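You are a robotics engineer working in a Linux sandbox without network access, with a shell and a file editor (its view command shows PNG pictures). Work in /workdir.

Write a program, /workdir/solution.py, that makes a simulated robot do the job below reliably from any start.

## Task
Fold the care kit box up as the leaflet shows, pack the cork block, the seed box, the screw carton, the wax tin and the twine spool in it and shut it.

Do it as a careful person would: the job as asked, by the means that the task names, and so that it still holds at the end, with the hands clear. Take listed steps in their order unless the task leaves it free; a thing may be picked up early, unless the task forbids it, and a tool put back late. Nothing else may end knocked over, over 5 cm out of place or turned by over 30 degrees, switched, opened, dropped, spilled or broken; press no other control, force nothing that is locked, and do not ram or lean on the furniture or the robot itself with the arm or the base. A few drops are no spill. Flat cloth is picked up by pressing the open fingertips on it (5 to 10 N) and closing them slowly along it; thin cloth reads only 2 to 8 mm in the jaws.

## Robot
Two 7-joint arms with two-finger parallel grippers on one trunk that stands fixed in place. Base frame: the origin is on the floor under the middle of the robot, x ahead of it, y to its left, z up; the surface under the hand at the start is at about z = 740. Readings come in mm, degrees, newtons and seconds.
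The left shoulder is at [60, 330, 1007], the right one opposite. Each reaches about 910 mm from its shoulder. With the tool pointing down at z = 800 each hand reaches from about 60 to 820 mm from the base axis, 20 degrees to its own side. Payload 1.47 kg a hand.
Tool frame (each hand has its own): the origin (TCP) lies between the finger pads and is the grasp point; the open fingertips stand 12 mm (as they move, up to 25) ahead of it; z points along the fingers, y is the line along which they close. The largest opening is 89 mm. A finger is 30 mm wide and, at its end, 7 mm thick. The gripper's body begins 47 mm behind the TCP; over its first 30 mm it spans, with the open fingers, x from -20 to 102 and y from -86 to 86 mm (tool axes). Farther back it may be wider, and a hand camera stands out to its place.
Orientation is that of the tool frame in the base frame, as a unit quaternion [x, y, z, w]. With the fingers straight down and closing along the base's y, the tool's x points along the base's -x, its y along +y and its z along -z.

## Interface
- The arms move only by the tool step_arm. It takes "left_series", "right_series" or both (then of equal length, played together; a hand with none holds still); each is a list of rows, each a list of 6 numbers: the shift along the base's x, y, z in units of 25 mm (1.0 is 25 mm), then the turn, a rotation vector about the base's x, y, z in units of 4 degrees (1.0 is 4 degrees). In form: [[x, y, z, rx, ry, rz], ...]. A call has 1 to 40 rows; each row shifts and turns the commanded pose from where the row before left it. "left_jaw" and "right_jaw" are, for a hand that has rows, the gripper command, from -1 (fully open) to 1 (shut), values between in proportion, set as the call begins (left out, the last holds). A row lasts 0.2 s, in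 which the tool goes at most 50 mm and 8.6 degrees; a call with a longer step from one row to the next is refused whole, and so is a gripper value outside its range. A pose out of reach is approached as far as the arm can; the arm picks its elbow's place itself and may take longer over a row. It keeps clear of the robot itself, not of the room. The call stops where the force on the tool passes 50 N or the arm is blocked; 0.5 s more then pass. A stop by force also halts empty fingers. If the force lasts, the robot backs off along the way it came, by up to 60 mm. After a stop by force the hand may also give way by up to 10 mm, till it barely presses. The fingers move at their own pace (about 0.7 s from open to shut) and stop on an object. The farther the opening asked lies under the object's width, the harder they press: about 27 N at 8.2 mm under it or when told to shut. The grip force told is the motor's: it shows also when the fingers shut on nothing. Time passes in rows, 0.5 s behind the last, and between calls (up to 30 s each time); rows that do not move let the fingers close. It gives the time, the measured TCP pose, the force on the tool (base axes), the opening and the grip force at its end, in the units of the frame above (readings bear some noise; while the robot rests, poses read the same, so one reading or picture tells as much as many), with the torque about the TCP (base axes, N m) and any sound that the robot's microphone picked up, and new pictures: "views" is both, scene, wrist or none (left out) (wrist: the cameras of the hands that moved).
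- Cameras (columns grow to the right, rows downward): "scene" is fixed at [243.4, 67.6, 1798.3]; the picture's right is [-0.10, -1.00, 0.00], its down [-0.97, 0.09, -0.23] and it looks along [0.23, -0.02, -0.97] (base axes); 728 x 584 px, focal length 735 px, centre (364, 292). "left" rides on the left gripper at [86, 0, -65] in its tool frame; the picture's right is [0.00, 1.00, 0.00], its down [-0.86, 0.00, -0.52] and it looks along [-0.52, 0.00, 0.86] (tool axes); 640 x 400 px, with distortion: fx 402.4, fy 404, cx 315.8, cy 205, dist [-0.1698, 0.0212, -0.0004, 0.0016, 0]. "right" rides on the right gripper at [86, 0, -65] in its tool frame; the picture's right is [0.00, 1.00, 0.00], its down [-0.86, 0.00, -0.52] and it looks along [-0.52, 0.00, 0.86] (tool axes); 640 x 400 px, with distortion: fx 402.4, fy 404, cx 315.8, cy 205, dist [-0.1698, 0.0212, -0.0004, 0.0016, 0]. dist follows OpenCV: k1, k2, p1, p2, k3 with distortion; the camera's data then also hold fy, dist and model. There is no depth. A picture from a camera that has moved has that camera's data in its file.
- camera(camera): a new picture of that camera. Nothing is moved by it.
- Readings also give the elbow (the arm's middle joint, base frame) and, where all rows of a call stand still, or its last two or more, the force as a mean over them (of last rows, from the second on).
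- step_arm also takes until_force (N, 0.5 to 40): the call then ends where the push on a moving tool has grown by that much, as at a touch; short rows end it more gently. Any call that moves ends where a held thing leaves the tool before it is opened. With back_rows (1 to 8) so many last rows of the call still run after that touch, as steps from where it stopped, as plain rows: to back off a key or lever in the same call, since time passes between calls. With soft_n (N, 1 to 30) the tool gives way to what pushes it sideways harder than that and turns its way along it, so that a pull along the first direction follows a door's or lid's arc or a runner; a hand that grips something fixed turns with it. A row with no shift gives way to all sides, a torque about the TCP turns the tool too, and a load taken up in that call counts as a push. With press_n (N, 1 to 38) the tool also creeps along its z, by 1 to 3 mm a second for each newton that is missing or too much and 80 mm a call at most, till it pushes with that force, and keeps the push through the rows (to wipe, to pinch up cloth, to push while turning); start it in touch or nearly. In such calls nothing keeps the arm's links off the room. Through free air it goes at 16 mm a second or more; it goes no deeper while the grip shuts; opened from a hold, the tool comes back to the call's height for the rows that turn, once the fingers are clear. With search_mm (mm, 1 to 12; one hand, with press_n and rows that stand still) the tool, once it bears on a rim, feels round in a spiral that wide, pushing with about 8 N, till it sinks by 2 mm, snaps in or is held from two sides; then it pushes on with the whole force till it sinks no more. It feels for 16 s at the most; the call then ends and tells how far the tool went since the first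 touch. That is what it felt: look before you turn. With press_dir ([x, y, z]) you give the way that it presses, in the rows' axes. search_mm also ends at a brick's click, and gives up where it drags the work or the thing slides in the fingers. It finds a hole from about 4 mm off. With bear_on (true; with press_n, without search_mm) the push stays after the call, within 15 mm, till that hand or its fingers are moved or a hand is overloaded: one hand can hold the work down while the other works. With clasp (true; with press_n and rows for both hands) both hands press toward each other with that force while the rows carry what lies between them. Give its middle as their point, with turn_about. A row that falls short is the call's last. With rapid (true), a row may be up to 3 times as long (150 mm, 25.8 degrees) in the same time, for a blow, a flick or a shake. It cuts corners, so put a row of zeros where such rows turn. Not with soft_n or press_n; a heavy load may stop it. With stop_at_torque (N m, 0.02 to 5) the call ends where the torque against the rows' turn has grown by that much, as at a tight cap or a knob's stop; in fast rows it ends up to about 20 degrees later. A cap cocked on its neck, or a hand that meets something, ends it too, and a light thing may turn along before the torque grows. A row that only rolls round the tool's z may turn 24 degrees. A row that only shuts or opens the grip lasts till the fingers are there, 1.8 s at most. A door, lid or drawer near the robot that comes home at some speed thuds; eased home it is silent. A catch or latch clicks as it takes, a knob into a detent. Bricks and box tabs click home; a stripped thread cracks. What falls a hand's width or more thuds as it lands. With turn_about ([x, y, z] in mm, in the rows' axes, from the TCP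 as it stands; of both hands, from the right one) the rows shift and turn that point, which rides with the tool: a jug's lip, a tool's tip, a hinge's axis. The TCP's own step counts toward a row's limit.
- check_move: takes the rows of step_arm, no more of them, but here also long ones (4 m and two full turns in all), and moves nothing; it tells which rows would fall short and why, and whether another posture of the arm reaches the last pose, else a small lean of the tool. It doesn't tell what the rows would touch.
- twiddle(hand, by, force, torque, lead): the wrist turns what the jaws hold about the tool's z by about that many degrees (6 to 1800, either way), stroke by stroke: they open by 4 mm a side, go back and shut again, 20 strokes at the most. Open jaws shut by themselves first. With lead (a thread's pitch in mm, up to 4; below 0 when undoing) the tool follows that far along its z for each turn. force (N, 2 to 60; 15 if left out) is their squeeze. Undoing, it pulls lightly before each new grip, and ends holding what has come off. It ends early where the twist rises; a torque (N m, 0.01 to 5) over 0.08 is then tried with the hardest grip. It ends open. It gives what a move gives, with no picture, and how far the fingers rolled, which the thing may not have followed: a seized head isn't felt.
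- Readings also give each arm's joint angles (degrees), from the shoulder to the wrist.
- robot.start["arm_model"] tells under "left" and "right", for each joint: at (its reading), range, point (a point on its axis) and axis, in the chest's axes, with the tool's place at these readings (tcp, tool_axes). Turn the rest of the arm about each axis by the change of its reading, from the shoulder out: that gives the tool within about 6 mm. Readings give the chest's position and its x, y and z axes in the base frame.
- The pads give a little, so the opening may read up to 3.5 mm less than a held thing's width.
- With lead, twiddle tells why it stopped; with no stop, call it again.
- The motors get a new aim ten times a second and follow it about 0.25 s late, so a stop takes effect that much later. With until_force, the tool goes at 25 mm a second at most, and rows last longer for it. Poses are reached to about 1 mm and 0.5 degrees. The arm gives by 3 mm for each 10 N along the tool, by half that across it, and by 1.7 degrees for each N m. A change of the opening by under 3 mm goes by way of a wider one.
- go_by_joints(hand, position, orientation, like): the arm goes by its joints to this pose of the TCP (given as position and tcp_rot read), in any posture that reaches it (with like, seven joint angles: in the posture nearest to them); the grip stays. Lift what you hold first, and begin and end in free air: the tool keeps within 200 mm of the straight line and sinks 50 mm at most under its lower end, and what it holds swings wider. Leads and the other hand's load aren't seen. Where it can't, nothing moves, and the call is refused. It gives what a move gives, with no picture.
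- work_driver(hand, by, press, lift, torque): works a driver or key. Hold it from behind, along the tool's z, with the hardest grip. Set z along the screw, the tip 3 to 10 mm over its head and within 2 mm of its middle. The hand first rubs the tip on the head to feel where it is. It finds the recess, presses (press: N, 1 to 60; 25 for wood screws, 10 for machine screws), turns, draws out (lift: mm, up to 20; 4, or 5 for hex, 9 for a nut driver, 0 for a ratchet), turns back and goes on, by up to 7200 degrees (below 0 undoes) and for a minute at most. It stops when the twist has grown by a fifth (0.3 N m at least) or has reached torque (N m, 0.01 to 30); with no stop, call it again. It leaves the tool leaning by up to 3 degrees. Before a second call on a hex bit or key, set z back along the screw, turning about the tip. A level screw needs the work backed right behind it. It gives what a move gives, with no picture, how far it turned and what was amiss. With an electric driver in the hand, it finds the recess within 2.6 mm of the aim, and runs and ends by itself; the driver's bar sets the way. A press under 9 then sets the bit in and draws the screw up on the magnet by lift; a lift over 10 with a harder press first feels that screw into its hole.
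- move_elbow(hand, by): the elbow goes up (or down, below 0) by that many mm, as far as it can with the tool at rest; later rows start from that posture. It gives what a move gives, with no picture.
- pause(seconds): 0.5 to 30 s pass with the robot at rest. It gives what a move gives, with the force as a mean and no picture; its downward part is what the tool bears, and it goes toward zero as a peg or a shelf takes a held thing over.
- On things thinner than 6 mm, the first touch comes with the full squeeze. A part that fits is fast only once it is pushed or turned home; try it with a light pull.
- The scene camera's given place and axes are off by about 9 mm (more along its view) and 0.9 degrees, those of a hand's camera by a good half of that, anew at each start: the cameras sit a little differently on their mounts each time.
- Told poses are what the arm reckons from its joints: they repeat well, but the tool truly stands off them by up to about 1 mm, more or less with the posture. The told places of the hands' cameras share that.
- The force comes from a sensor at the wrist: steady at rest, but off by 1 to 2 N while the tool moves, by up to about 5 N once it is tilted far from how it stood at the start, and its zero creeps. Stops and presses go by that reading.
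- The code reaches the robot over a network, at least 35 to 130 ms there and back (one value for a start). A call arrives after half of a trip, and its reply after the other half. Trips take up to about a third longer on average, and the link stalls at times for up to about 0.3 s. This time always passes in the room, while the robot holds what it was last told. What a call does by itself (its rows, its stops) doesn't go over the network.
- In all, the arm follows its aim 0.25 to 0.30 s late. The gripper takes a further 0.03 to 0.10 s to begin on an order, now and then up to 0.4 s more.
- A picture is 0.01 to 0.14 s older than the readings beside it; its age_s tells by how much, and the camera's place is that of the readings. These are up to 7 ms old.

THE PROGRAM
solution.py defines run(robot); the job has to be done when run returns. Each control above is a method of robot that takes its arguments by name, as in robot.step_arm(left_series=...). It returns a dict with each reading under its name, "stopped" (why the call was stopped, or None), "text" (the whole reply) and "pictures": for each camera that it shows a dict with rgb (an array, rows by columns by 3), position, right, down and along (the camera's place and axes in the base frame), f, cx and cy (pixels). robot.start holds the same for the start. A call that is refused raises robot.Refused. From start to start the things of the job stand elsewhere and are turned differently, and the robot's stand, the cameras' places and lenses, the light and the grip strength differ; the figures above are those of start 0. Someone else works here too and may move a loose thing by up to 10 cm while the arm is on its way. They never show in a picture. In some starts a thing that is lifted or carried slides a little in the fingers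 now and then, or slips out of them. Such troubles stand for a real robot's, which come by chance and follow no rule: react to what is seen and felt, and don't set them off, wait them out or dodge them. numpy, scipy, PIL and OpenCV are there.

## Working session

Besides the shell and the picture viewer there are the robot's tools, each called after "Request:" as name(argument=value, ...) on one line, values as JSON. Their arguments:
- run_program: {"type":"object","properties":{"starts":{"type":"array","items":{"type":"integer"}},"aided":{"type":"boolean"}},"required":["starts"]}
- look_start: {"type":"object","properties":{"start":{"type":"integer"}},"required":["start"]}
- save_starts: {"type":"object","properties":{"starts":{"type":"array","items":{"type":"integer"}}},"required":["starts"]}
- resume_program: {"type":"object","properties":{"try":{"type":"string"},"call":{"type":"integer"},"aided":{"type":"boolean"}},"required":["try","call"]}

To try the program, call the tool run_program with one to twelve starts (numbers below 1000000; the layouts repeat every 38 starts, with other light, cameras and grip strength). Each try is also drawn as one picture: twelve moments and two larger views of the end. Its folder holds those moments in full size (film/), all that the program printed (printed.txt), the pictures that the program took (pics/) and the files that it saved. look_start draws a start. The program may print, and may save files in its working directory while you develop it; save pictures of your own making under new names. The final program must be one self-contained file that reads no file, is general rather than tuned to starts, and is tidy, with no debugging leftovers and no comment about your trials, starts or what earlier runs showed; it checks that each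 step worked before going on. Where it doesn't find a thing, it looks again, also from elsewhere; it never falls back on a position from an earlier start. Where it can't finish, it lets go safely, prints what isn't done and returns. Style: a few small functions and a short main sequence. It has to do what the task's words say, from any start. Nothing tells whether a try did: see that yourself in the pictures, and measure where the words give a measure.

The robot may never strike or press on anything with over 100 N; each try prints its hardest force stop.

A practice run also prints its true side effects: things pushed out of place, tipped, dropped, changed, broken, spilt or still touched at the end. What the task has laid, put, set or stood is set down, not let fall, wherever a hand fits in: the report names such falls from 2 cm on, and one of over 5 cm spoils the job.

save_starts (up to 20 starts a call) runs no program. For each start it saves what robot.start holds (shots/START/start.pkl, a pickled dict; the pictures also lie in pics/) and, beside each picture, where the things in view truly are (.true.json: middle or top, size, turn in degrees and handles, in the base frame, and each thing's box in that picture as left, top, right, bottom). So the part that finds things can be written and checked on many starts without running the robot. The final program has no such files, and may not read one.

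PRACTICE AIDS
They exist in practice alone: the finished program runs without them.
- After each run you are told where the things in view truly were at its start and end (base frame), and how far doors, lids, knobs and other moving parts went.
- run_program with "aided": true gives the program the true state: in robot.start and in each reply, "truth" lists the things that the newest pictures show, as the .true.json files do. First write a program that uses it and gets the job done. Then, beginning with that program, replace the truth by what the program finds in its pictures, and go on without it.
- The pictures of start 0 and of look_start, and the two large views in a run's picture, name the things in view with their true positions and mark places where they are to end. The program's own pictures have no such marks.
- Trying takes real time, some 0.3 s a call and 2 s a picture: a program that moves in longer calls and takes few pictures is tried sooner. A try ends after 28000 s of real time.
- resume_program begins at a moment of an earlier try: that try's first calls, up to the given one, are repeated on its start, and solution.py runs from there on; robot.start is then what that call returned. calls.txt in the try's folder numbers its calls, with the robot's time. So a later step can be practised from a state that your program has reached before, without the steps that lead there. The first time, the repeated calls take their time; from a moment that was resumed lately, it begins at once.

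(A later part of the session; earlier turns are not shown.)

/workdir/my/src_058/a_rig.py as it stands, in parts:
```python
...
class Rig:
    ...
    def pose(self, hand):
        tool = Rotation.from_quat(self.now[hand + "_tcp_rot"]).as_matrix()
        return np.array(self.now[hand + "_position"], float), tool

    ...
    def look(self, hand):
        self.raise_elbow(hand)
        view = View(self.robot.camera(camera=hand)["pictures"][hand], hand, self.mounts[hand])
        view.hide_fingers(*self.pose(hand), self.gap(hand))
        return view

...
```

Request:
run_program(starts=[13,20,21,22,25,26,27,7], aided=true)

```text
start 13: the program ran to its end; ended at 722 s after 395 calls; force stops 0; side effects: kit seeds was dropped, not set down; seed box was let fall 5 cm into its place; picture: runs/061_start13/film.png
truly, at the start (base frame, mm): care kit box middle [586.0, -117.0, 741.0], turned -65.0 degrees; cork block middle [585.0, 235.0, 763.0], turned 165.0 degrees; care kit box inside top [587.0, -117.0, 743.0], turned -65.0 degrees; seed box middle [602.0, 135.0, 762.0], turned 166.0 degrees; screw carton middle [512.0, 166.0, 765.0], turned 157.0 degrees; wax tin middle [658.0, 306.0, 763.0], turned 162.0 degrees; twine spool middle [567.0, 336.0, 767.0], turned 162.0 degrees; care kit box left front ear middle [445.0, -47.0, 741.0], turned to 0.0 degrees (shut 90.0, open 0.0); care kit box inner wall middle [454.0, -179.0, 741.0], turned to -0.0 degrees (shut 90.0, open 0.0); care kit box wall top middle [476.0, -169.0, 741.0], turned to -0.0 degrees (shut 90.0, open 0.0); care kit box left side middle [533.0, -6.0, 741.0], turned to 0.0 degrees (shut 90.0, open 0.0); care kit box front wall middle [499.0, -158.0, 741.0], turned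 to -0.0 degrees (shut 90.0, open 0.0); goods board middle [585.0, 237.0, 746.0], turned 162.0 degrees; care kit box left back ear middle [620.0, 34.0, 741.0], turned to 0.0 degrees (shut 90.0, open 0.0); care kit box right front ear middle [549.0, -270.0, 741.0], turned to -0.0 degrees (shut 90.0, open 0.0); care kit box back wall middle [672.0, -77.0, 741.0], turned to -0.0 degrees (shut 90.0, open 0.0)
truly, at the end (base frame, mm): care kit box middle [496.0, -156.0, 741.0], turned -91.0 degrees; cork block middle [465.0, -212.0, 754.0], turned -2.0 degrees; care kit box inside top [497.0, -156.0, 743.0], turned -91.0 degrees; seed box middle [471.0, -91.0, 753.0], turned 179.0 degrees; screw carton middle [512.0, 166.0, 765.0], turned 157.0 degrees; wax tin middle [658.0, 306.0, 763.0], turned 162.0 degrees; twine spool middle [567.0, 336.0, 767.0], turned 162.0 degrees; care kit box wall top middle [425.0, -155.0, 785.0], turned to 87.5 degrees (shut 90.0, open 0.0); care kit box left front ear middle [426.0, -81.0, 763.0], turned to 89.5 degrees (shut 90.0, open 0.0); care kit box left side middle [497.0, -54.0, 763.0], turned to 88.9 degrees (shut 90.0, open 0.0); care kit box inner wall middle [428.0, -155.0, 764.0], turned to 91.6 degrees (shut 90.0, open 0.0); care kit box front wall middle [421.0, -155.0, 763.0], turned to 89.3 degrees (shut 90.0, open 0.0); purple t-shirt middle [565.0, -476.0, 766.0], its own corners (two of the hem, then the upper outer ends) [[477.0, -429.0, 742.0], [593.0, -547.0, 742.0], [612.0, -525.0, 756.0], [543.0, -402.0, 741.0]], the middle of its top edge [672.0, -540.0, 748.0], 20% lying open; care kit box left back ear middle [569.0, -80.0, 763.0], turned to 86.2 degrees (shut 90.0, open 0.0); care kit box left lid wing middle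 [645.0, -61.0, 830.0], turned to 87.3 degrees (shut 90.0, open 0.0); care kit box back wall middle [587.0, -158.0, 755.0], turned to 37.0 degrees (shut 90.0, open 0.0)
truly, parts that move: care kit box left front ear turns from 90 (shut) to 0 (open) degrees: 0 at the start, -17.7 to 147.5 on the way, 89.5 at the end; care kit box inner wall turns from 90 (shut) to 0 (open) degrees: -0 at the start, -0 to 107.9 on the way, 91.6 at the end; care kit box wall top turns from 90 (shut) to 0 (open) degrees: -0 at the start, -0 to 130.2 on the way, 87.5 at the end; care kit box left side turns from 90 (shut) to 0 (open) degrees: 0 at the start, 0 to 142.3 on the way, 88.9 at the end; care kit box front wall turns from 90 (shut) to 0 (open) degrees: -0 at the start, -0.1 to 90.5 on the way, 89.3 at the end; care kit box left back ear turns from 90 (shut) to 0 (open) degrees: 0 at the start, -17.7 to 155.1 on the way, 86.2 at the end; care kit box right front ear turns from 90 (shut) to 0 (open) degrees: -0 at the start, -24.2 to 145.7 on the way, 89.5 at the end; care kit box back wall turns from 90 (shut) to 0 (open) degrees: -0 at the start, -0.2 to 40.6 on the way, 37 at the end
Stopped: the fingers don't get round the seed box. Not done: packing the seed box; packing the screw carton; packing the wax tin; packing the twine spool; shutting the lid.

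start 20: the program ran to its end; ended at 1101 s after 617 calls; force stops 0; side effects: none; picture: runs/061_start20/film.png
truly, at the start (base frame, mm): care kit box middle [581.0, -106.0, 741.0], turned -96.0 degrees; cork block middle [493.0, 251.0, 763.0], turned 122.0 degrees; care kit box inside top [582.0, -106.0, 743.0], turned -96.0 degrees; seed box middle [438.0, 165.0, 762.0], turned 123.0 degrees; screw carton middle [393.0, 250.0, 765.0], turned 114.0 degrees; wax tin middle [595.0, 253.0, 763.0], turned 119.0 degrees; twine spool middle [549.0, 337.0, 767.0], turned 119.0 degrees; care kit box left front ear middle [497.0, 27.0, 741.0], turned to -0.0 degrees (shut 90.0, open 0.0); goods board middle [495.0, 252.0, 746.0], turned 119.0 degrees; care kit box front wall middle [485.0, -95.0, 741.0], turned to -0.0 degrees (shut 90.0, open 0.0); care kit box wall top middle [461.0, -93.0, 741.0], turned to -0.0 degrees (shut 90.0, open 0.0); care kit box left side middle [594.0, 17.0, 741.0], turned to 0.0 degrees (shut 90.0, open 0.0); care kit box inner wall middle [436.0, -90.0, 741.0], turned to 0.0 degrees (shut 90.0, open 0.0); care kit box left back ear middle [688.0, 6.0, 741.0], turned to 0.0 degrees (shut 90.0, open 0.0); care kit box back wall middle [676.0, -116.0, 741.0], turned to -0.0 degrees (shut 90.0, open 0.0); care kit box right front ear middle [470.0, -217.0, 741.0], turned to -0.0 degrees (shut 90.0, open 0.0)
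truly, at the end (base frame, mm): care kit box middle [472.0, -143.0, 741.0], turned -90.0 degrees; cork block middle [450.0, -199.0, 754.0], turned 1.0 degrees; care kit box inside top [474.0, -143.0, 743.0], turned -90.0 degrees; seed box middle [451.0, -143.0, 753.0], turned 0.0 degrees; screw carton middle [447.0, -86.0, 759.0], turned 1.0 degrees; wax tin middle [511.0, -156.0, 754.0], turned 27.0 degrees; twine spool middle [513.0, -24.0, 759.0], turned 0.0 degrees; purple t-shirt middle [465.0, -476.0, 766.0], its own corners (two of the hem, then the upper outer ends) [[377.0, -429.0, 742.0], [493.0, -547.0, 742.0], [512.0, -525.0, 756.0], [443.0, -402.0, 741.0]], the middle of its top edge [572.0, -541.0, 748.0], 20% lying open; care kit box right side middle [472.0, -245.0, 763.0], turned to 88.8 degrees (shut 90.0, open 0.0); care kit box right lid wing middle [632.0, -240.0, 819.0], turned to 88.2 degrees (shut 90.0, open 0.0); care kit box left lid wing middle [632.0, -45.0, 819.0], turned to 88.7 degrees (shut 90.0, open 0.0); care kit box right back ear middle [546.0, -220.0, 763.0], turned to 83.0 degrees (shut 90.0, open 0.0); care kit box left side middle [472.0, -41.0, 763.0], turned to 88.8 degrees (shut 90.0, open 0.0); care kit box left back ear middle [545.0, -65.0, 763.0], turned to 84.0 degrees (shut 90.0, open 0.0); goods board middle [495.0, 252.0, 746.0], turned 119.0 degrees; folded purple t-shirt middle [761.0, -483.0, 771.0], turned -89.0 degrees
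truly, parts that move: care kit box left front ear turns from 90 (shut) to 0 (open) degrees: -0 at the start, -24.3 to 148.8 on the way, 89.5 at the end; care kit box front wall turns from 90 (shut) to 0 (open) degrees: -0 at the start, -0 to 90.5 on the way, 89.3 at the end; care kit box wall top turns from 90 (shut) to 0 (open) degrees: -0 at the start, -0 to 130.7 on the way, 85.7 at the end; care kit box left side turns from 90 (shut) to 0 (open) degrees: 0 at the start, -0.1 to 144.8 on the way, 88.8 at the end; care kit box inner wall turns from 90 (shut) to 0 (open) degrees: 0 at the start, 0 to 108.6 on the way, 93.3 at the end; care kit box left back ear turns from 90 (shut) to 0 (open) degrees: 0 at the start, -24.2 to 151.3 on the way, 84 at the end; care kit box back wall turns from 90 (shut) to 0 (open) degrees: -0 at the start, -0.2 to 39.7 on the way, 29.3 at the end; care kit box right front ear turns from 90 (shut) to 0 (open) degrees: -0 at the start, -21.2 to 151.1 on the way, 89.5 at the end
Stopped: the twine spool is not to be seen. Not done: packing the twine spool; shutting the lid.

start 21: the program ran to its end; ended at 678 s after 364 calls; force stops 0; side effects: kit cork was dropped, not set down; cork block was let fall 5 cm into its place; picture: runs/061_start21/film.png
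truly, at the start (base frame, mm): care kit box middle [555.0, -201.0, 741.0], turned -106.0 degrees; cork block middle [545.0, 154.0, 763.0], turned 27.0 degrees; care kit box inside top [557.0, -202.0, 743.0], turned -106.0 degrees; seed box middle [464.0, 217.0, 762.0], turned 28.0 degrees; screw carton middle [553.0, 254.0, 765.0], turned 19.0 degrees; wax tin middle [538.0, 52.0, 763.0], turned 24.0 degrees; twine spool middle [625.0, 91.0, 767.0], turned 24.0 degrees; care kit box wall top middle [439.0, -168.0, 741.0], turned to -0.0 degrees (shut 90.0, open 0.0); care kit box inner wall middle [416.0, -161.0, 741.0], turned to 0.0 degrees (shut 90.0, open 0.0); care kit box front wall middle [463.0, -174.0, 741.0], turned to -0.0 degrees (shut 90.0, open 0.0); goods board middle [546.0, 152.0, 746.0], turned 24.0 degrees; care kit box right front ear middle [427.0, -292.0, 741.0], turned to -0.0 degrees (shut 90.0, open 0.0); care kit box left front ear middle [496.0, -56.0, 741.0], turned to -0.0 degrees (shut 90.0, open 0.0); care kit box right side middle [521.0, -319.0, 741.0], turned to 0.0 degrees (shut 90.0, open 0.0); care kit box left side middle [590.0, -83.0, 741.0], turned to 0.0 degrees (shut 90.0, open 0.0); care kit box back wall middle [647.0, -228.0, 741.0], turned to -0.0 degrees (shut 90.0, open 0.0)
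truly, at the end (base frame, mm): care kit box middle [471.0, -154.0, 741.0], turned -90.0 degrees; cork block middle [447.0, -36.0, 757.0], turned 1.0 degrees; care kit box inside top [473.0, -154.0, 743.0], turned -90.0 degrees; seed box middle [475.0, 225.0, 762.0], turned 27.0 degrees; screw carton middle [564.0, 260.0, 765.0], turned 18.0 degrees; wax tin middle [544.0, 59.0, 763.0], turned 23.0 degrees; twine spool middle [633.0, 96.0, 767.0], turned 23.0 degrees; purple t-shirt middle [515.0, -576.0, 766.0], its own corners (two of the hem, then the upper outer ends) [[427.0, -529.0, 742.0], [543.0, -647.0, 742.0], [562.0, -625.0, 756.0], [493.0, -502.0, 741.0]], the middle of its top edge [622.0, -641.0, 748.0], 20% lying open; care kit box right side middle [471.0, -256.0, 763.0], turned to 88.9 degrees (shut 90.0, open 0.0); care kit box right lid wing middle [622.0, -252.0, 827.0], turned to 86.9 degrees (shut 90.0, open 0.0); care kit box left lid wing middle [622.0, -56.0, 827.0], turned to 88.5 degrees (shut 90.0, open 0.0); care kit box right back ear middle [543.0, -231.0, 763.0], turned to 86.0 degrees (shut 90.0, open 0.0); goods board middle [554.0, 159.0, 746.0], turned 23.0 degrees; care kit box left side middle [471.0, -52.0, 763.0], turned to 88.8 degrees (shut 90.0, open 0.0); care kit box left back ear middle [544.0, -76.0, 763.0], turned to 84.6 degrees (shut 90.0, open 0.0); care kit box lid flap middle [676.0, -154.0, 877.0], turned to 65.1 degrees (shut 90.0, open 0.0)
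truly, parts that move: care kit box wall top turns from 90 (shut) to 0 (open) degrees: -0 at the start, -0 to 129.6 on the way, 84.6 at the end; care kit box inner wall turns from 90 (shut) to 0 (open) degrees: 0 at the start, 0 to 109.7 on the way, 94.4 at the end; care kit box front wall turns from 90 (shut) to 0 (open) degrees: -0 at the start, -0 to 90.6 on the way, 89.3 at the end; care kit box right front ear turns from 90 (shut) to 0 (open) degrees: -0 at the start, -21.8 to 150.2 on the way, 89.5 at the end; care kit box left front ear turns from 90 (shut) to 0 (open) degrees: -0 at the start, -26.2 to 147.1 on the way, 89.5 at the end; care kit box right side turns from 90 (shut) to 0 (open) degrees: 0 at the start, 0 to 143.9 on the way, 88.9 at the end; care kit box left side turns from 90 (shut) to 0 (open) degrees: 0 at the start, -0.2 to 145.5 on the way, 88.8 at the end; care kit box back wall turns from 90 (shut) to 0 (open) degrees: -0 at the start, -0.2 to 40.6 on the way, 35.6 at the end
Stopped: the cork block is not to be seen. Not done: packing the cork block; packing the seed box; packing the screw carton; packing the wax tin; packing the twine spool; shutting the lid.

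start 22: the program ran to its end; ended at 770 s after 405 calls; force stops 0; side effects: seed box was let fall 3 cm into its place; picture: runs/061_start22/film.png
truly, at the start (base frame, mm): care kit box middle [556.0, -148.0, 741.0], turned -110.0 degrees; cork block middle [558.0, 196.0, 763.0], turned 165.0 degrees; care kit box inside top [557.0, -148.0, 743.0], turned -110.0 degrees; seed box middle [576.0, 96.0, 762.0], turned 166.0 degrees; screw carton middle [485.0, 127.0, 765.0], turned 157.0 degrees; wax tin middle [631.0, 267.0, 763.0], turned 162.0 degrees; twine spool middle [540.0, 297.0, 767.0], turned 162.0 degrees; care kit box inner wall middle [419.0, -98.0, 741.0], turned to 0.0 degrees (shut 90.0, open 0.0); care kit box wall top middle [442.0, -107.0, 741.0], turned to -0.0 degrees (shut 90.0, open 0.0); care kit box front wall middle [466.0, -115.0, 741.0], turned to -0.0 degrees (shut 90.0, open 0.0); care kit box left front ear middle [506.0, 1.0, 741.0], turned to -0.0 degrees (shut 90.0, open 0.0); care kit box right front ear middle [422.0, -230.0, 741.0], turned to -0.0 degrees (shut 90.0, open 0.0); goods board middle [559.0, 198.0, 746.0], turned 162.0 degrees; care kit box left side middle [598.0, -32.0, 741.0], turned to 0.0 degrees (shut 90.0, open 0.0); care kit box right side middle [514.0, -264.0, 741.0], turned to 0.0 degrees (shut 90.0, open 0.0); care kit box back wall middle [646.0, -180.0, 741.0], turned to -0.0 degrees (shut 90.0, open 0.0)
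truly, at the end (base frame, mm): care kit box middle [480.0, -181.0, 741.0], turned -89.0 degrees; cork block middle [458.0, -240.0, 754.0], turned 0.0 degrees; care kit box inside top [482.0, -181.0, 743.0], turned -89.0 degrees; seed box middle [457.0, -92.0, 761.0], turned -179.0 degrees; screw carton middle [485.0, 127.0, 765.0], turned 157.0 degrees; wax tin middle [631.0, 267.0, 763.0], turned 162.0 degrees; twine spool middle [540.0, 297.0, 767.0], turned 162.0 degrees; care kit box right side middle [481.0, -283.0, 763.0], turned to 88.8 degrees (shut 90.0, open 0.0); care kit box right lid wing middle [629.0, -276.0, 830.0], turned to 89.1 degrees (shut 90.0, open 0.0); care kit box right back ear middle [554.0, -257.0, 763.0], turned to 83.8 degrees (shut 90.0, open 0.0); care kit box left side middle [479.0, -80.0, 763.0], turned to 91.8 degrees (shut 90.0, open 0.0); care kit box wall top middle [409.0, -182.0, 785.0], turned to 85.2 degrees (shut 90.0, open 0.0); care kit box inner wall middle [413.0, -182.0, 764.0], turned to 93.8 degrees (shut 90.0, open 0.0); care kit box lid middle [637.0, -179.0, 816.0], turned to 7.6 degrees (shut 90.0, open 0.0); care kit box front wall middle [406.0, -182.0, 763.0], turned to 89.3 degrees (shut 90.0, open 0.0); care kit box back wall middle [571.0, -180.0, 755.0], turned to 37.2 degrees (shut 90.0, open 0.0)
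truly, parts that move: care kit box inner wall turns from 90 (shut) to 0 (open) degrees: 0 at the start, 0 to 108.4 on the way, 93.8 at the end; care kit box wall top turns from 90 (shut) to 0 (open) degrees: -0 at the start, -0 to 129.7 on the way, 85.2 at the end; care kit box front wall turns from 90 (shut) to 0 (open) degrees: -0 at the start, -0 to 90.5 on the way, 89.3 at the end; care kit box left front ear turns from 90 (shut) to 0 (open) degrees: -0 at the start, -18.1 to 148.2 on the way, 89.6 at the end; care kit box right front ear turns from 90 (shut) to 0 (open) degrees: -0 at the start, -26.6 to 147.5 on the way, 89.5 at the end; care kit box left side turns from 90 (shut) to 0 (open) degrees: 0 at the start, -0.1 to 142.5 on the way, 91.8 at the end; care kit box right side turns from 90 (shut) to 0 (open) degrees: 0 at the start, 0 to 145.6 on the way, 88.8 at the end; care kit box back wall turns from 90 (shut) to 0 (open) degrees: -0 at the start, -0.2 to 40.4 on the way, 37.2 at the end
Stopped: the box has been moved. Not done: packing the seed box; packing the screw carton; packing the wax tin; packing the twine spool; shutting the lid.

start 25: the program ran to its end; ended at 688 s after 354 calls; force stops 0; side effects: kit cork was dropped, not set down; cork block was let fall 5 cm into its place; picture: runs/061_start25/film.png
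truly, at the start (base frame, mm): care kit box middle [622.0, -258.0, 741.0], turned -98.0 degrees; cork block middle [558.0, 137.0, 763.0], turned -25.0 degrees; care kit box inside top [624.0, -258.0, 743.0], turned -98.0 degrees; seed box middle [558.0, 239.0, 762.0], turned -24.0 degrees; screw carton middle [642.0, 192.0, 765.0], turned -33.0 degrees; wax tin middle [473.0, 81.0, 763.0], turned -28.0 degrees; twine spool middle [558.0, 35.0, 767.0], turned -28.0 degrees; care kit box inner wall middle [479.0, -238.0, 741.0], turned to 0.0 degrees (shut 90.0, open 0.0); care kit box wall top middle [503.0, -241.0, 741.0], turned to -0.0 degrees (shut 90.0, open 0.0); care kit box front wall middle [528.0, -245.0, 741.0], turned to -0.0 degrees (shut 90.0, open 0.0); care kit box right front ear middle [508.0, -366.0, 741.0], turned to -0.0 degrees (shut 90.0, open 0.0); care kit box left front ear middle [543.0, -123.0, 741.0], turned to -0.0 degrees (shut 90.0, open 0.0); care kit box right side middle [605.0, -380.0, 741.0], turned to 0.0 degrees (shut 90.0, open 0.0); care kit box left side middle [640.0, -136.0, 741.0], turned to 0.0 degrees (shut 90.0, open 0.0); care kit box back wall middle [717.0, -272.0, 741.0], turned to -0.0 degrees (shut 90.0, open 0.0); care kit box right back ear middle [699.0, -393.0, 741.0], turned to 0.0 degrees (shut 90.0, open 0.0)
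truly, at the end (base frame, mm): care kit box middle [470.0, -188.0, 741.0], turned -90.0 degrees; cork block middle [447.0, -35.0, 751.0], turned -180.0 degrees; care kit box inside top [472.0, -188.0, 743.0], turned -90.0 degrees; seed box middle [558.0, 239.0, 762.0], turned -24.0 degrees; screw carton middle [642.0, 192.0, 765.0], turned -33.0 degrees; wax tin middle [473.0, 81.0, 763.0], turned -28.0 degrees; twine spool middle [558.0, 35.0, 767.0], turned -28.0 degrees; purple t-shirt middle [515.0, -576.0, 766.0], its own corners (two of the hem, then the upper outer ends) [[427.0, -529.0, 742.0], [543.0, -647.0, 742.0], [562.0, -625.0, 756.0], [493.0, -502.0, 741.0]], the middle of its top edge [622.0, -641.0, 748.0], 20% lying open; care kit box right lid wing middle [614.0, -286.0, 833.0], turned to 86.5 degrees (shut 90.0, open 0.0); care kit box right side middle [471.0, -290.0, 763.0], turned to 88.8 degrees (shut 90.0, open 0.0); goods board middle [557.0, 136.0, 746.0], turned -28.0 degrees; care kit box right back ear middle [544.0, -266.0, 763.0], turned to 84.2 degrees (shut 90.0, open 0.0); care kit box left lid wing middle [614.0, -90.0, 833.0], turned to 86.0 degrees (shut 90.0, open 0.0); care kit box left side middle [470.0, -86.0, 763.0], turned to 88.8 degrees (shut 90.0, open 0.0); care kit box left back ear middle [543.0, -110.0, 763.0], turned to 84.4 degrees (shut 90.0, open 0.0); care kit box wall top middle [399.0, -188.0, 785.0], turned to 84.6 degrees (shut 90.0, open 0.0)
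truly, parts that move: care kit box inner wall turns from 90 (shut) to 0 (open) degrees: 0 at the start, 0 to 109 on the way, 94.4 at the end; care kit box wall top turns from 90 (shut) to 0 (open) degrees: -0 at the start, -0 to 132 on the way, 84.6 at the end; care kit box front wall turns from 90 (shut) to 0 (open) degrees: -0 at the start, -0 to 90.4 on the way, 89.3 at the end; care kit box right front ear turns from 90 (shut) to 0 (open) degrees: -0 at the start, -21.1 to 149.4 on the way, 89.5 at the end; care kit box left front ear turns from 90 (shut) to 0 (open) degrees: -0 at the start, -20.9 to 149.5 on the way, 89.5 at the end; care kit box right side turns from 90 (shut) to 0 (open) degrees: 0 at the start, 0 to 143.6 on the way, 88.8 at the end; care kit box left side turns from 90 (shut) to 0 (open) degrees: 0 at the start, -0.2 to 143.5 on the way, 88.8 at the end; care kit box back wall turns from 90 (shut) to 0 (open) degrees: -0 at the start, -0.2 to 40.6 on the way, 39.7 at the end
Stopped: the cork block is not to be seen. Not done: packing the cork block; packing the seed box; packing the screw carton; packing the wax tin; packing the twine spool; shutting the lid.

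start 26: the program ran to its end; ended at 988 s after 584 calls; force stops 0; side effects: none; picture: runs/061_start26/film.png
truly, at the start (base frame, mm): care kit box middle [569.0, -243.0, 741.0], turned -96.0 degrees; cork block middle [560.0, 116.0, 763.0], turned 178.0 degrees; care kit box inside top [571.0, -243.0, 743.0], turned -96.0 degrees; seed box middle [600.0, 22.0, 762.0], turned 179.0 degrees; screw carton middle [504.0, 32.0, 765.0], turned 170.0 degrees; wax tin middle [616.0, 201.0, 763.0], turned 175.0 degrees; twine spool middle [520.0, 210.0, 767.0], turned 175.0 degrees; goods board middle [560.0, 118.0, 746.0], turned 175.0 degrees; care kit box inner wall middle [425.0, -229.0, 741.0], turned to 0.0 degrees (shut 90.0, open 0.0); care kit box wall top middle [449.0, -231.0, 741.0], turned to -0.0 degrees (shut 90.0, open 0.0); care kit box front wall middle [474.0, -234.0, 741.0], turned to -0.0 degrees (shut 90.0, open 0.0); care kit box left front ear middle [484.0, -111.0, 741.0], turned to -0.0 degrees (shut 90.0, open 0.0); care kit box right front ear middle [460.0, -356.0, 741.0], turned to -0.0 degrees (shut 90.0, open 0.0); care kit box left side middle [581.0, -120.0, 741.0], turned to 0.0 degrees (shut 90.0, open 0.0); care kit box right side middle [557.0, -366.0, 741.0], turned to 0.0 degrees (shut 90.0, open 0.0); care kit box back wall middle [665.0, -252.0, 741.0], turned to -0.0 degrees (shut 90.0, open 0.0)
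truly, at the end (base frame, mm): care kit box middle [472.0, -200.0, 741.0], turned -90.0 degrees; cork block middle [447.0, -255.0, 754.0], turned -180.0 degrees; care kit box inside top [474.0, -200.0, 743.0], turned -90.0 degrees; seed box middle [449.0, -196.0, 753.0], turned -180.0 degrees; screw carton middle [446.0, -141.0, 759.0], turned -180.0 degrees; wax tin middle [511.0, -210.0, 754.0], turned 107.0 degrees; twine spool middle [514.0, -74.0, 759.0], turned -180.0 degrees; purple t-shirt middle [515.0, -576.0, 766.0], its own corners (two of the hem, then the upper outer ends) [[427.0, -529.0, 742.0], [543.0, -647.0, 742.0], [562.0, -625.0, 756.0], [493.0, -502.0, 741.0]], the middle of its top edge [622.0, -641.0, 748.0], 20% lying open; care kit box right side middle [472.0, -301.0, 763.0], turned to 88.8 degrees (shut 90.0, open 0.0); care kit box right lid wing middle [627.0, -297.0, 823.0], turned to 87.9 degrees (shut 90.0, open 0.0); goods board middle [560.0, 118.0, 746.0], turned 175.0 degrees; care kit box right back ear middle [546.0, -277.0, 763.0], turned to 82.8 degrees (shut 90.0, open 0.0); care kit box left lid wing middle [627.0, -102.0, 823.0], turned to 87.3 degrees (shut 90.0, open 0.0); care kit box left side middle [472.0, -98.0, 763.0], turned to 88.8 degrees (shut 90.0, open 0.0); care kit box wall top middle [401.0, -200.0, 785.0], turned to 84.3 degrees (shut 90.0, open 0.0); care kit box left back ear middle [546.0, -122.0, 763.0], turned to 83.4 degrees (shut 90.0, open 0.0)
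truly, parts that move: care kit box inner wall turns from 90 (shut) to 0 (open) degrees: 0 at the start, 0 to 107.8 on the way, 94.7 at the end; care kit box wall top turns from 90 (shut) to 0 (open) degrees: -0 at the start, -0 to 129.3 on the way, 84.3 at the end; care kit box front wall turns from 90 (shut) to 0 (open) degrees: -0 at the start, -0 to 90.5 on the way, 89.3 at the end; care kit box left front ear turns from 90 (shut) to 0 (open) degrees: -0 at the start, -21.4 to 150.1 on the way, 89.5 at the end; care kit box right front ear turns from 90 (shut) to 0 (open) degrees: -0 at the start, -22.9 to 146.6 on the way, 89.5 at the end; care kit box left side turns from 90 (shut) to 0 (open) degrees: 0 at the start, -0.1 to 143.7 on the way, 88.8 at the end; care kit box right side turns from 90 (shut) to 0 (open) degrees: 0 at the start, 0 to 144.3 on the way, 88.8 at the end; care kit box back wall turns from 90 (shut) to 0 (open) degrees: -0 at the start, -0.2 to 39.9 on the way, 32.6 at the end
Stopped: the twine spool is not to be seen. Not done: packing the twine spool; shutting the lid.

start 27: the program ran to its end; ended at 677 s after 357 calls; force stops 0; side effects: kit cork was dropped, not set down; cork block was let fall 5 cm into its place; picture: runs/061_start27/film.png
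truly, at the start (base frame, mm): care kit box middle [566.0, -110.0, 741.0], turned -113.0 degrees; cork block middle [601.0, 216.0, 763.0], turned 106.0 degrees; care kit box inside top [568.0, -111.0, 743.0], turned -113.0 degrees; seed box middle [524.0, 149.0, 762.0], turned 107.0 degrees; screw carton middle [504.0, 243.0, 765.0], turned 98.0 degrees; wax tin middle [699.0, 189.0, 763.0], turned 103.0 degrees; twine spool middle [678.0, 283.0, 767.0], turned 103.0 degrees; care kit box front wall middle [478.0, -73.0, 741.0], turned to -0.0 degrees (shut 90.0, open 0.0); care kit box wall top middle [455.0, -63.0, 741.0], turned to -0.0 degrees (shut 90.0, open 0.0); care kit box inner wall middle [432.0, -54.0, 741.0], turned to -0.0 degrees (shut 90.0, open 0.0); care kit box right front ear middle [428.0, -186.0, 741.0], turned to -0.0 degrees (shut 90.0, open 0.0); care kit box right side middle [519.0, -224.0, 741.0], turned to 0.0 degrees (shut 90.0, open 0.0); care kit box left front ear middle [523.0, 41.0, 741.0], turned to -0.0 degrees (shut 90.0, open 0.0); care kit box left side middle [613.0, 4.0, 741.0], turned to 0.0 degrees (shut 90.0, open 0.0); care kit box back wall middle [654.0, -147.0, 741.0], turned to -0.0 degrees (shut 90.0, open 0.0); care kit box right back ear middle [606.0, -260.0, 741.0], turned to 0.0 degrees (shut 90.0, open 0.0)
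truly, at the end (base frame, mm): care kit box middle [492.0, -139.0, 741.0], turned -90.0 degrees; cork block middle [468.0, -92.0, 754.0], turned -1.0 degrees; care kit box inside top [494.0, -139.0, 743.0], turned -90.0 degrees; seed box middle [524.0, 149.0, 762.0], turned 107.0 degrees; screw carton middle [504.0, 243.0, 765.0], turned 98.0 degrees; wax tin middle [699.0, 189.0, 763.0], turned 103.0 degrees; twine spool middle [678.0, 283.0, 767.0], turned 103.0 degrees; purple t-shirt middle [565.0, -476.0, 766.0], its own corners (two of the hem, then the upper outer ends) [[477.0, -429.0, 742.0], [593.0, -547.0, 742.0], [612.0, -525.0, 756.0], [543.0, -402.0, 741.0]], the middle of its top edge [672.0, -540.0, 748.0], 20% lying open; care kit box right side middle [492.0, -241.0, 763.0], turned to 88.9 degrees (shut 90.0, open 0.0); care kit box right lid wing middle [635.0, -238.0, 833.0], turned to 87.4 degrees (shut 90.0, open 0.0); care kit box left lid wing middle [636.0, -42.0, 833.0], turned to 87.4 degrees (shut 90.0, open 0.0); care kit box right back ear middle [565.0, -217.0, 763.0], turned to 84.3 degrees (shut 90.0, open 0.0); care kit box left side middle [493.0, -38.0, 763.0], turned to 88.9 degrees (shut 90.0, open 0.0); care kit box left back ear middle [566.0, -62.0, 763.0], turned to 84.3 degrees (shut 90.0, open 0.0); goods board middle [603.0, 216.0, 746.0], turned 103.0 degrees; care kit box lid flap middle [685.0, -140.0, 887.0], turned to 66.6 degrees (shut 90.0, open 0.0)
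truly, parts that move: care kit box front wall turns from 90 (shut) to 0 (open) degrees: -0 at the start, -0.1 to 90.5 on the way, 89.3 at the end; care kit box wall top turns from 90 (shut) to 0 (open) degrees: -0 at the start, -0 to 130 on the way, 85.3 at the end; care kit box inner wall turns from 90 (shut) to 0 (open) degrees: -0 at the start, -0 to 109.1 on the way, 93.7 at the end; care kit box right front ear turns from 90 (shut) to 0 (open) degrees: -0 at the start, -21.3 to 147.4 on the way, 89.5 at the end; care kit box right side turns from 90 (shut) to 0 (open) degrees: 0 at the start, 0 to 143.7 on the way, 88.9 at the end; care kit box left front ear turns from 90 (shut) to 0 (open) degrees: -0 at the start, -21.3 to 148.5 on the way, 89.5 at the end; care kit box left side turns from 90 (shut) to 0 (open) degrees: 0 at the start, -0.1 to 143.7 on the way, 88.9 at the end; care kit box back wall turns from 90 (shut) to 0 (open) degrees: -0 at the start, -0.2 to 40.7 on the way, 39.8 at the end
Stopped: the cork block is not to be seen. Not done: packing the cork block; packing the seed box; packing the screw carton; packing the wax tin; packing the twine spool; shutting the lid.

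start 7: the program ran to its end; ended at 672 s after 367 calls; force stops 0; side effects: kit cork was dropped, not set down; cork block was let fall 5 cm into its place; picture: runs/061_start7/film.png
truly, at the start (base frame, mm): care kit box middle [592.0, -252.0, 741.0], turned -107.0 degrees; cork block middle [515.0, 141.0, 763.0], turned 167.0 degrees; care kit box inside top [594.0, -253.0, 743.0], turned -107.0 degrees; seed box middle [537.0, 42.0, 762.0], turned 168.0 degrees; screw carton middle [445.0, 69.0, 765.0], turned 159.0 degrees; wax tin middle [585.0, 215.0, 763.0], turned 164.0 degrees; twine spool middle [493.0, 241.0, 767.0], turned 164.0 degrees; care kit leaflet middle [793.0, 147.0, 873.0], turned -96.0 degrees; goods board middle [515.0, 143.0, 746.0], turned 164.0 degrees; care kit box inner wall middle [454.0, -210.0, 741.0], turned to 0.0 degrees (shut 90.0, open 0.0); care kit box wall top middle [477.0, -217.0, 741.0], turned to -0.0 degrees (shut 90.0, open 0.0); care kit box front wall middle [501.0, -224.0, 741.0], turned to -0.0 degrees (shut 90.0, open 0.0); care kit box left front ear middle [535.0, -106.0, 741.0], turned to -0.0 degrees (shut 90.0, open 0.0); care kit box left side middle [628.0, -134.0, 741.0], turned to 0.0 degrees (shut 90.0, open 0.0); care kit box right front ear middle [463.0, -341.0, 741.0], turned to -0.0 degrees (shut 90.0, open 0.0); care kit box left back ear middle [719.0, -162.0, 741.0], turned to 0.0 degrees (shut 90.0, open 0.0)
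truly, at the end (base frame, mm): care kit box middle [474.0, -260.0, 741.0], turned -88.0 degrees; cork block middle [449.0, -199.0, 754.0], turned -180.0 degrees; care kit box inside top [476.0, -260.0, 743.0], turned -88.0 degrees; seed box middle [537.0, 42.0, 762.0], turned 168.0 degrees; screw carton middle [445.0, 69.0, 765.0], turned 159.0 degrees; care kit box wall top middle [403.0, -263.0, 785.0], turned to 85.3 degrees (shut 90.0, open 0.0); care kit box left front ear middle [401.0, -188.0, 764.0], turned to 89.5 degrees (shut 90.0, open 0.0); care kit box left side middle [471.0, -158.0, 763.0], turned to 88.8 degrees (shut 90.0, open 0.0); care kit box inner wall middle [407.0, -262.0, 764.0], turned to 93.7 degrees (shut 90.0, open 0.0); purple t-shirt middle [465.0, -576.0, 766.0], its own corners (two of the hem, then the upper outer ends) [[377.0, -529.0, 742.0], [493.0, -647.0, 742.0], [512.0, -625.0, 756.0], [443.0, -502.0, 741.0]], the middle of its top edge [572.0, -641.0, 748.0], 20% lying open; care kit box front wall middle [400.0, -263.0, 763.0], turned to 89.3 degrees (shut 90.0, open 0.0); care kit box left back ear middle [545.0, -180.0, 763.0], turned to 84.1 degrees (shut 90.0, open 0.0); care kit box left lid wing middle [619.0, -158.0, 830.0], turned to 88.0 degrees (shut 90.0, open 0.0); care kit box back wall middle [566.0, -257.0, 755.0], turned to 37.4 degrees (shut 90.0, open 0.0); care kit box lid middle [632.0, -255.0, 816.0], turned to 7.4 degrees (shut 90.0, open 0.0); care kit box right side middle [478.0, -362.0, 763.0], turned to 88.8 degrees (shut 90.0, open 0.0)
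truly, parts that move: care kit box inner wall turns from 90 (shut) to 0 (open) degrees: 0 at the start, 0 to 108.4 on the way, 93.7 at the end; care kit box wall top turns from 90 (shut) to 0 (open) degrees: -0 at the start, -0 to 127.4 on the way, 85.3 at the end; care kit box front wall turns from 90 (shut) to 0 (open) degrees: -0 at the start, -0 to 90.6 on the way, 89.3 at the end; care kit box left front ear turns from 90 (shut) to 0 (open) degrees: -0 at the start, -24.6 to 146.2 on the way, 89.5 at the end; care kit box left side turns from 90 (shut) to 0 (open) degrees: 0 at the start, -0.2 to 144.9 on the way, 88.8 at the end; care kit box right front ear turns from 90 (shut) to 0 (open) degrees: -0 at the start, -22.1 to 149.4 on the way, 89.5 at the end; care kit box left back ear turns from 90 (shut) to 0 (open) degrees: 0 at the start, -24.6 to 151.1 on the way, 84.1 at the end; care kit box right side turns from 90 (shut) to 0 (open) degrees: 0 at the start, 0 to 144 on the way, 88.8 at the end
Stopped: the fingers don't get round the cork block. Not done: packing the cork block; packing the seed box; packing the screw carton; packing the wax tin; packing the twine spool; shutting the lid.
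```

```bash
cd /workdir; for r in runs/061_*; do echo "## $r"; awk '/==== step 12/,0' $r/log.txt | grep -E "DROPPED|TROUBLE" | grep -v purpose | sed -E 's/TROUBLE Trouble//; s/\) [a-z_<]+$//; s/\[ *-?[0-9.]+ +(-?[0-9.]+) +[0-9.]+\] ->/v=\1/' | uniq -c | cut -c5-120; echo "before: $(awk '/==== step 0/,/==== step 12/' $r/log.txt | grep TROUBLE | cut -c1-100)"; done
```

```text
## runs/061_start13
  1 ('the cork block has left the hand'
  1 DROPPED seed box in v=70.1 [-22.1  71.1  13. ] 0
  3 ("the fingers don't get round the seed box"
  1 ('the box has been moved'
  1 ("the fingers don't get round the seed box"
before: 
## runs/061_start20
  1 DROPPED cork block edge v=287.3 [ 42.4 276.5  20. ] 17
  1 DROPPED seed box inside v=87.7 [-21.9  41.1  13. ] 180
  1 DROPPED screw carton outside v=117.3 [-24.1 119.6  54. ] 13
  1 ("the fingers don't get round the screw carton"
  1 DROPPED wax tin in v=70.1 [38.4 69.4 14. ] 0
  1 ("the fingers don't get round the wax tin"
  1 DROPPED twine spool wall v=107.7 [ 40.  111.2  58. ] 11
  2 ("the twine spool doesn't show from close by"
  3 ('the twine spool is not to be seen'
before: 
## runs/061_start21
  2 ("the fingers don't get round the cork block"
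  1 DROPPED cork block outside v=117.1 [-22.2 119.   17. ] 90
  3 ('the cork block is not to be seen'
before: 
## runs/061_start22
  1 ('the cork block has left the hand'
  1 DROPPED seed box wall v=98.3 [-22.6  88.9  21. ] 90
  4 ("the fingers don't get round the seed box"
  1 ('the box has been moved'
before: 
## runs/061_start25
  1 DROPPED cork block outside v=116.4 [-22.9 153.4  11. ] 180
  5 ('the cork block is not to be seen'
before: 
## runs/061_start26
  1 DROPPED cork block edge v=287.1 [-20.6 289.5  20. ] 16
  1 ('the seed box is not in the hand'
  1 DROPPED seed box inside v=88.3 [-20.7  77.2  21. ] 90
  1 ("the fingers don't get round the seed box"
  1 DROPPED screw carton outside v=116.2 [-25. 119.  53.] 16
  1 ("the fingers don't get round the screw carton"
  1 DROPPED wax tin in v=70. [40.5 70.8 14. ] 0
  1 ("the fingers don't get round the wax tin"
  1 DROPPED twine spool wall v=107.9 [ 42.1 111.1  58. ] 9
  5 ('the twine spool is not to be seen'
before: 
## runs/061_start27
  1 DROPPED cork block inside v=88. [-25.6  47.5  14. ] 180
  5 ('the cork block is not to be seen'
before: 
## runs/061_start7
  1 ("the fingers don't get round the cork block"
  1 ('the cork block has left the hand'
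  1 DROPPED cork block in v=70.3 [-21.8  69.7  14. ] 0
  3 ("the fingers don't get round the cork block"
before: 
```

```bash
cd /workdir && cat > my/pk.sh <<'E'
#!/bin/bash
# packing log, short: pk.sh RUN FROM TO
awk -v a=$2 -v b=$3 '$1+0==a{p=1} $1+0==b{p=0} p' runs/$1/log.txt | grep -vE "recognise True| R \[|PIC right|let_go<let_go|^[0-9]+ t[0-9]+ pack L" | sed -E 's/; the commanded pose.*//; s/ (rbe|lbe|bw|rlw|llw|rs|ls|rfe|lfe|wt|l|iw|fw|lf)=[0-9]+//g; s/^([0-9]+) t[0-9]+ ([a-z_]+)[a-z_<]*/\1 \2/; s/: the force on the tool changed.*//; s/stopped in row/stop/; s/ \(left hand\)//; s/^[0-9]+ look[a-z_<]* PIC left/ PIC/; s/ +/ /g; s/\.0,/,/g' | cut -c1-150
E
chmod +x my/pk.sh; for r in 061_start21 061_start7; do n=$(grep "==== step 12" runs/$r/log.txt | awk '{print $(NF-3)}'); echo "## $r"; my/pk.sh $r $((n+8)) $((n+70)); done
```

```text
## 061_start21
255 look_for L [-38. 305.4 228.7] F[ 0. 0. -0.1] g88.8
 PIC box 470.0 -154.0 0.0
 spot cork block True q0.91 err [3. 1.5 0. ] floor 12.0 true [545, 154, 763.0] 0
 spot seed box True q0.97 err [0.5 1. 1. ] floor 12.0 true [464, 217, 762.0] 0
 spot screw carton True q0.98 err [ 0.5 1.5 -1. ] floor 12.0 true [553, 254, 765.0] 0
 spot wax tin True q0.97 err [1. 1. 0.] floor 12.0 true [538, 52, 763.0] 0
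 spot twine spool True q0.80 err [0.5 3. 0. ] floor 12.0 true [625, 91, 767.0] 0
257 aim L [ 80.2 309.8 145.8] F[-0.3 0.1 0.1] g88.8
258 aim L [ 80.7 309.5 100.5] F[-0. -0.1 0.1] g88.8
259 raise_elbow L [ 80.6 309.5 100.2] F[-0.3 0.1 0. ] g88.8
 PIC box 470.0 -154.0 0.0
 spot cork block True q0.92 err [1. 1. 0.] floor 12.0 true [545, 154, 763.0] 0
261 pick L [ 78.4 308.5 58.6] F[-0. -0.1 0.2] g50.1
262 pick L [ 77.9 308.8 32.1] F[-0.1 0. 0.4] g50.1 !! stop 7
263 draw_clear L [ 79.1 308.6 65.9] F[-0.2 0.2 -0.1] g50.1
264 grip L [ 79.1 308.5 65.8] F[-0.1 0.1 -0.2] g0.0
265 draw_clear L [ 79.2 308.9 17.8] F[-0.1 0. 0. ] g0.0
266 press L [103.1 322.1 11.6] F[-3.3 -1.6 6.4] g0.0
TROUBLE Trouble("the fingers don't get round the cork block") pick<pack
273 look_for L [-36.8 303.8 230.7] F[ 0.1 0.2 -0.1] g88.8
 PIC box 470.0 -154.0 0.0
 spot cork block True q0.89 err [ 3. 1. -3.] floor 12.0 true [577, 209, 763.0] 0
275 aim L [114.8 363.8 145.6] F[-0.2 0. -0.3] g88.8
276 aim L [114.1 362.5 100.4] F[-0.1 0.1 0. ] g88.8
 PIC box 470.0 -154.0 0.0
 spot cork block True q0.82 err [1.5 1. 1. ] floor 12.0 true [577, 209, 763.0] 0
278 draw_clear L [112.1 363.4 66.4] F[-0.2 0. -0.1] g88.8
279 grip L [111.9 363.6 66.5] F[-0.3 0. 0. ] g0.0
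280 draw_clear L [112.1 363.8 33.6] F[0.1 0.1 0.6] g0.0 !! stop 13
281 press L [125.9 339.9 33.7] F[-1.4 1.9 5. ] g0.0
TROUBLE Trouble("the fingers don't get round the cork block") pick<pack
288 look_for L [-37. 305.2 230.2] F[-0.3 0. -0.1] g88.8
 PIC box 470.0 -154.0 0.0
 spot cork block True q0.92 err [ 3. 1.5 -1. ] floor 12.0 true [589, 193, 763.0] 0
290 aim L [124.8 346.2 146.2] F[-0.2 0.2 -0.1] g88.8
291 aim L [125.6 349.1 100.3] F[-0.1 0.2 -0.1] g88.8
 PIC box 470.0 -154.0 0.0
 spot cork block True q0.93 err [1. 1.5 0. ] floor 12.0 true [589, 193, 763.0] 0
293 pick L [124. 347.7 58.2] F[-0.2 0.1 0.2] g50.1
294 pick L [123.3 348.2 13.9] F[0. 0.1 0.1] g50.1
295 grip L [122.9 347.9 13.8] F[-0.2 -0.1 0. ] g34.1
296 carry L [123.2 348.2 58. ] F[-0.4 0. -0.2] g34.1
297 carry L [ -9.6 160.1 58. ] F[ 0. 0.1 -0.2] g34.1
298 carry L [ -9.7 159.5 58.5] F[-0.1 0.1 -0.2] g34.1
299 carry L [-22.8 116.8 57.4] F[-0.1 -0.2 -0.3] g34.1
300 grip L [-23. 117.1 57.2] F[-0.2 0. 0. ] g43.9
301 put<pack PIC left box 470.0 -154.0 0.0
DROPPED cork block outside [-23. 117.1 57.2] -> [-22.2 119. 17. ] 90
TROUBLE Trouble('dropped on purpose') put<pack
308 look_for L [-37.7 305. 229.3] F[-0.2 -0.2 -0.1] g88.8
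 PIC box 470.0 -154.0 0.0
 spot cork block False q0.00 err False floor 12.0 true [447, -36, 757.0] 90
310 look_for L [-24.3 425. 230.2] F[-0.2 0.1 0. ] g88.8
## 061_start7
262 look_for L [-35.3 370.7 229.2] F[-0.1 0.2 -0.4] g88.4
 PIC box 471.0 -219.0 0.0
 spot cork block True q0.88 err [ 1. -1. 3.] floor 12.0 true [515, 141, 763.0] 0
 spot seed box True q0.96 err [-1. -1. 0.] floor 12.0 true [537, 42, 762.0] 0
 spot screw carton True q0.99 err [-0.5 -1. 1. ] floor 12.0 true [445, 69, 765.0] 0
 spot wax tin True q0.92 err [-1. 1. 0.] floor 12.0 true [585, 215, 763.0] 0
 spot twine spool True q0.81 err [-3. -1. 0.] floor 12.0 true [493, 241, 767.0] 0
264 aim L [ 51.9 357.7 146.3] F[ 0. 0.5 -0.1] g88.4
265 aim L [ 50.1 358.9 100.4] F[ 0. 0.5 -0.6] g88.4
 PIC box 471.0 -219.0 0.0
 spot cork block True q0.93 err [ 0. -1. 2.] floor 12.0 true [515, 141, 763.0] 0
267 pick L [ 49.8 357.7 58.1] F[-0.5 0.3 0. ] g49.6
268 pick L [ 49.8 358.7 32.4] F[-0.7 0.2 0.9] g49.6 !! stop 7
269 draw_clear L [ 50.4 358.4 65.8] F[-0.4 0.3 -0.3] g49.6
270 grip L [ 50.7 358.3 66. ] F[-0.2 0.1 -0.1] g0.0
271 draw_clear L [ 50.2 358.6 17.7] F[-0.3 0.2 -0.2] g0.0
272 press L [ 27.2 364.6 11.8] F[ 2.7 -0. 7.2] g0.0
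TROUBLE Trouble("the fingers don't get round the cork block") pick<pack
279 look_for L [-35.1 369. 229.9] F[-0.2 0.6 0.1] g88.8
 PIC box 471.0 -219.0 0.0
 spot cork block True q0.88 err [ 1. -1. 1.] floor 12.0 true [512, 174, 763.0] 0
281 aim L [ 48.8 392.4 147.4] F[-0.3 0.3 -0.2] g88.8
282 aim L [ 48.7 391.5 99.6] F[-0.2 0.5 -0.4] g88.8
 PIC box 471.0 -219.0 0.0
 spot cork block True q0.92 err [-1.5 -1.5 1. ] floor 12.0 true [512, 174, 763.0] 0
284 pick L [ 46.4 390.4 58.2] F[ 0.4 -0.1 0.1] g50.0
285 pick L [ 46.3 391.3 13.7] F[ 0. 0.4 -0.2] g50.0
286 grip L [ 47.1 391.8 13.6] F[-0.2 0.2 0.2] g34.0
287 carry L [ 45.3 391.2 57.6] F[-0.1 0.4 -0.3] g7.2
TROUBLE Trouble('the cork block has left the hand') carry<pick<pack
295 look_for L [-34.5 370.4 231.1] F[0.1 0.2 0.3] g88.8
 PIC box 471.0 -219.0 0.0
 spot cork block True q0.88 err [1. 0. 1.] floor 12.0 true [513, 172, 763.0] 0
297 aim L [ 50.6 390.6 145.1] F[-0.3 0.5 -0.4] g88.8
298 aim L [ 49.1 390.5 99.1] F[-0.4 0.2 -0.5] g88.8
 PIC box 471.0 -219.0 0.0
 spot cork block True q0.92 err [-0.5 -1. 1. ] floor 12.0 true [513, 172, 763.0] 0
300 pick L [ 48.4 388.6 59.3] F[-0.5 0.4 -0.1] g50.0
301 pick L [ 48.2 390. 14.1] F[ 0.2 0.2 -0.1] g50.0
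302 grip L [ 48.3 390. 14.3] F[-0.1 0.1 0.1] g34.0
303 carry L [ 47.4 389.9 57.4] F[-0.5 0.1 -0.4] g34.0
304 carry L [ -9.6 161. 57.9] F[ 0. 0.6 -0.3] g34.0
305 carry L [-10.1 158.6 58.2] F[-0.5 0.4 0. ] g34.0
306 carry L [-22.1 70.8 57.4] F[-0.1 0.8 0.1] g34.0
307 grip L [-22.2 70.3 57.5] F[-0.4 0.2 0.1] g44.0
308 put<pack PIC left box 471.0 -219.0 0.0
DROPPED cork block in [-22.2 70.3 57.5] -> [-21.8 69.7 14. ] 0
TROUBLE Trouble('dropped on purpose') put<pack
315 look_for L [-34.1 370.3 229.3] F[-0.4 -0.2 -0.1] g88.8
```

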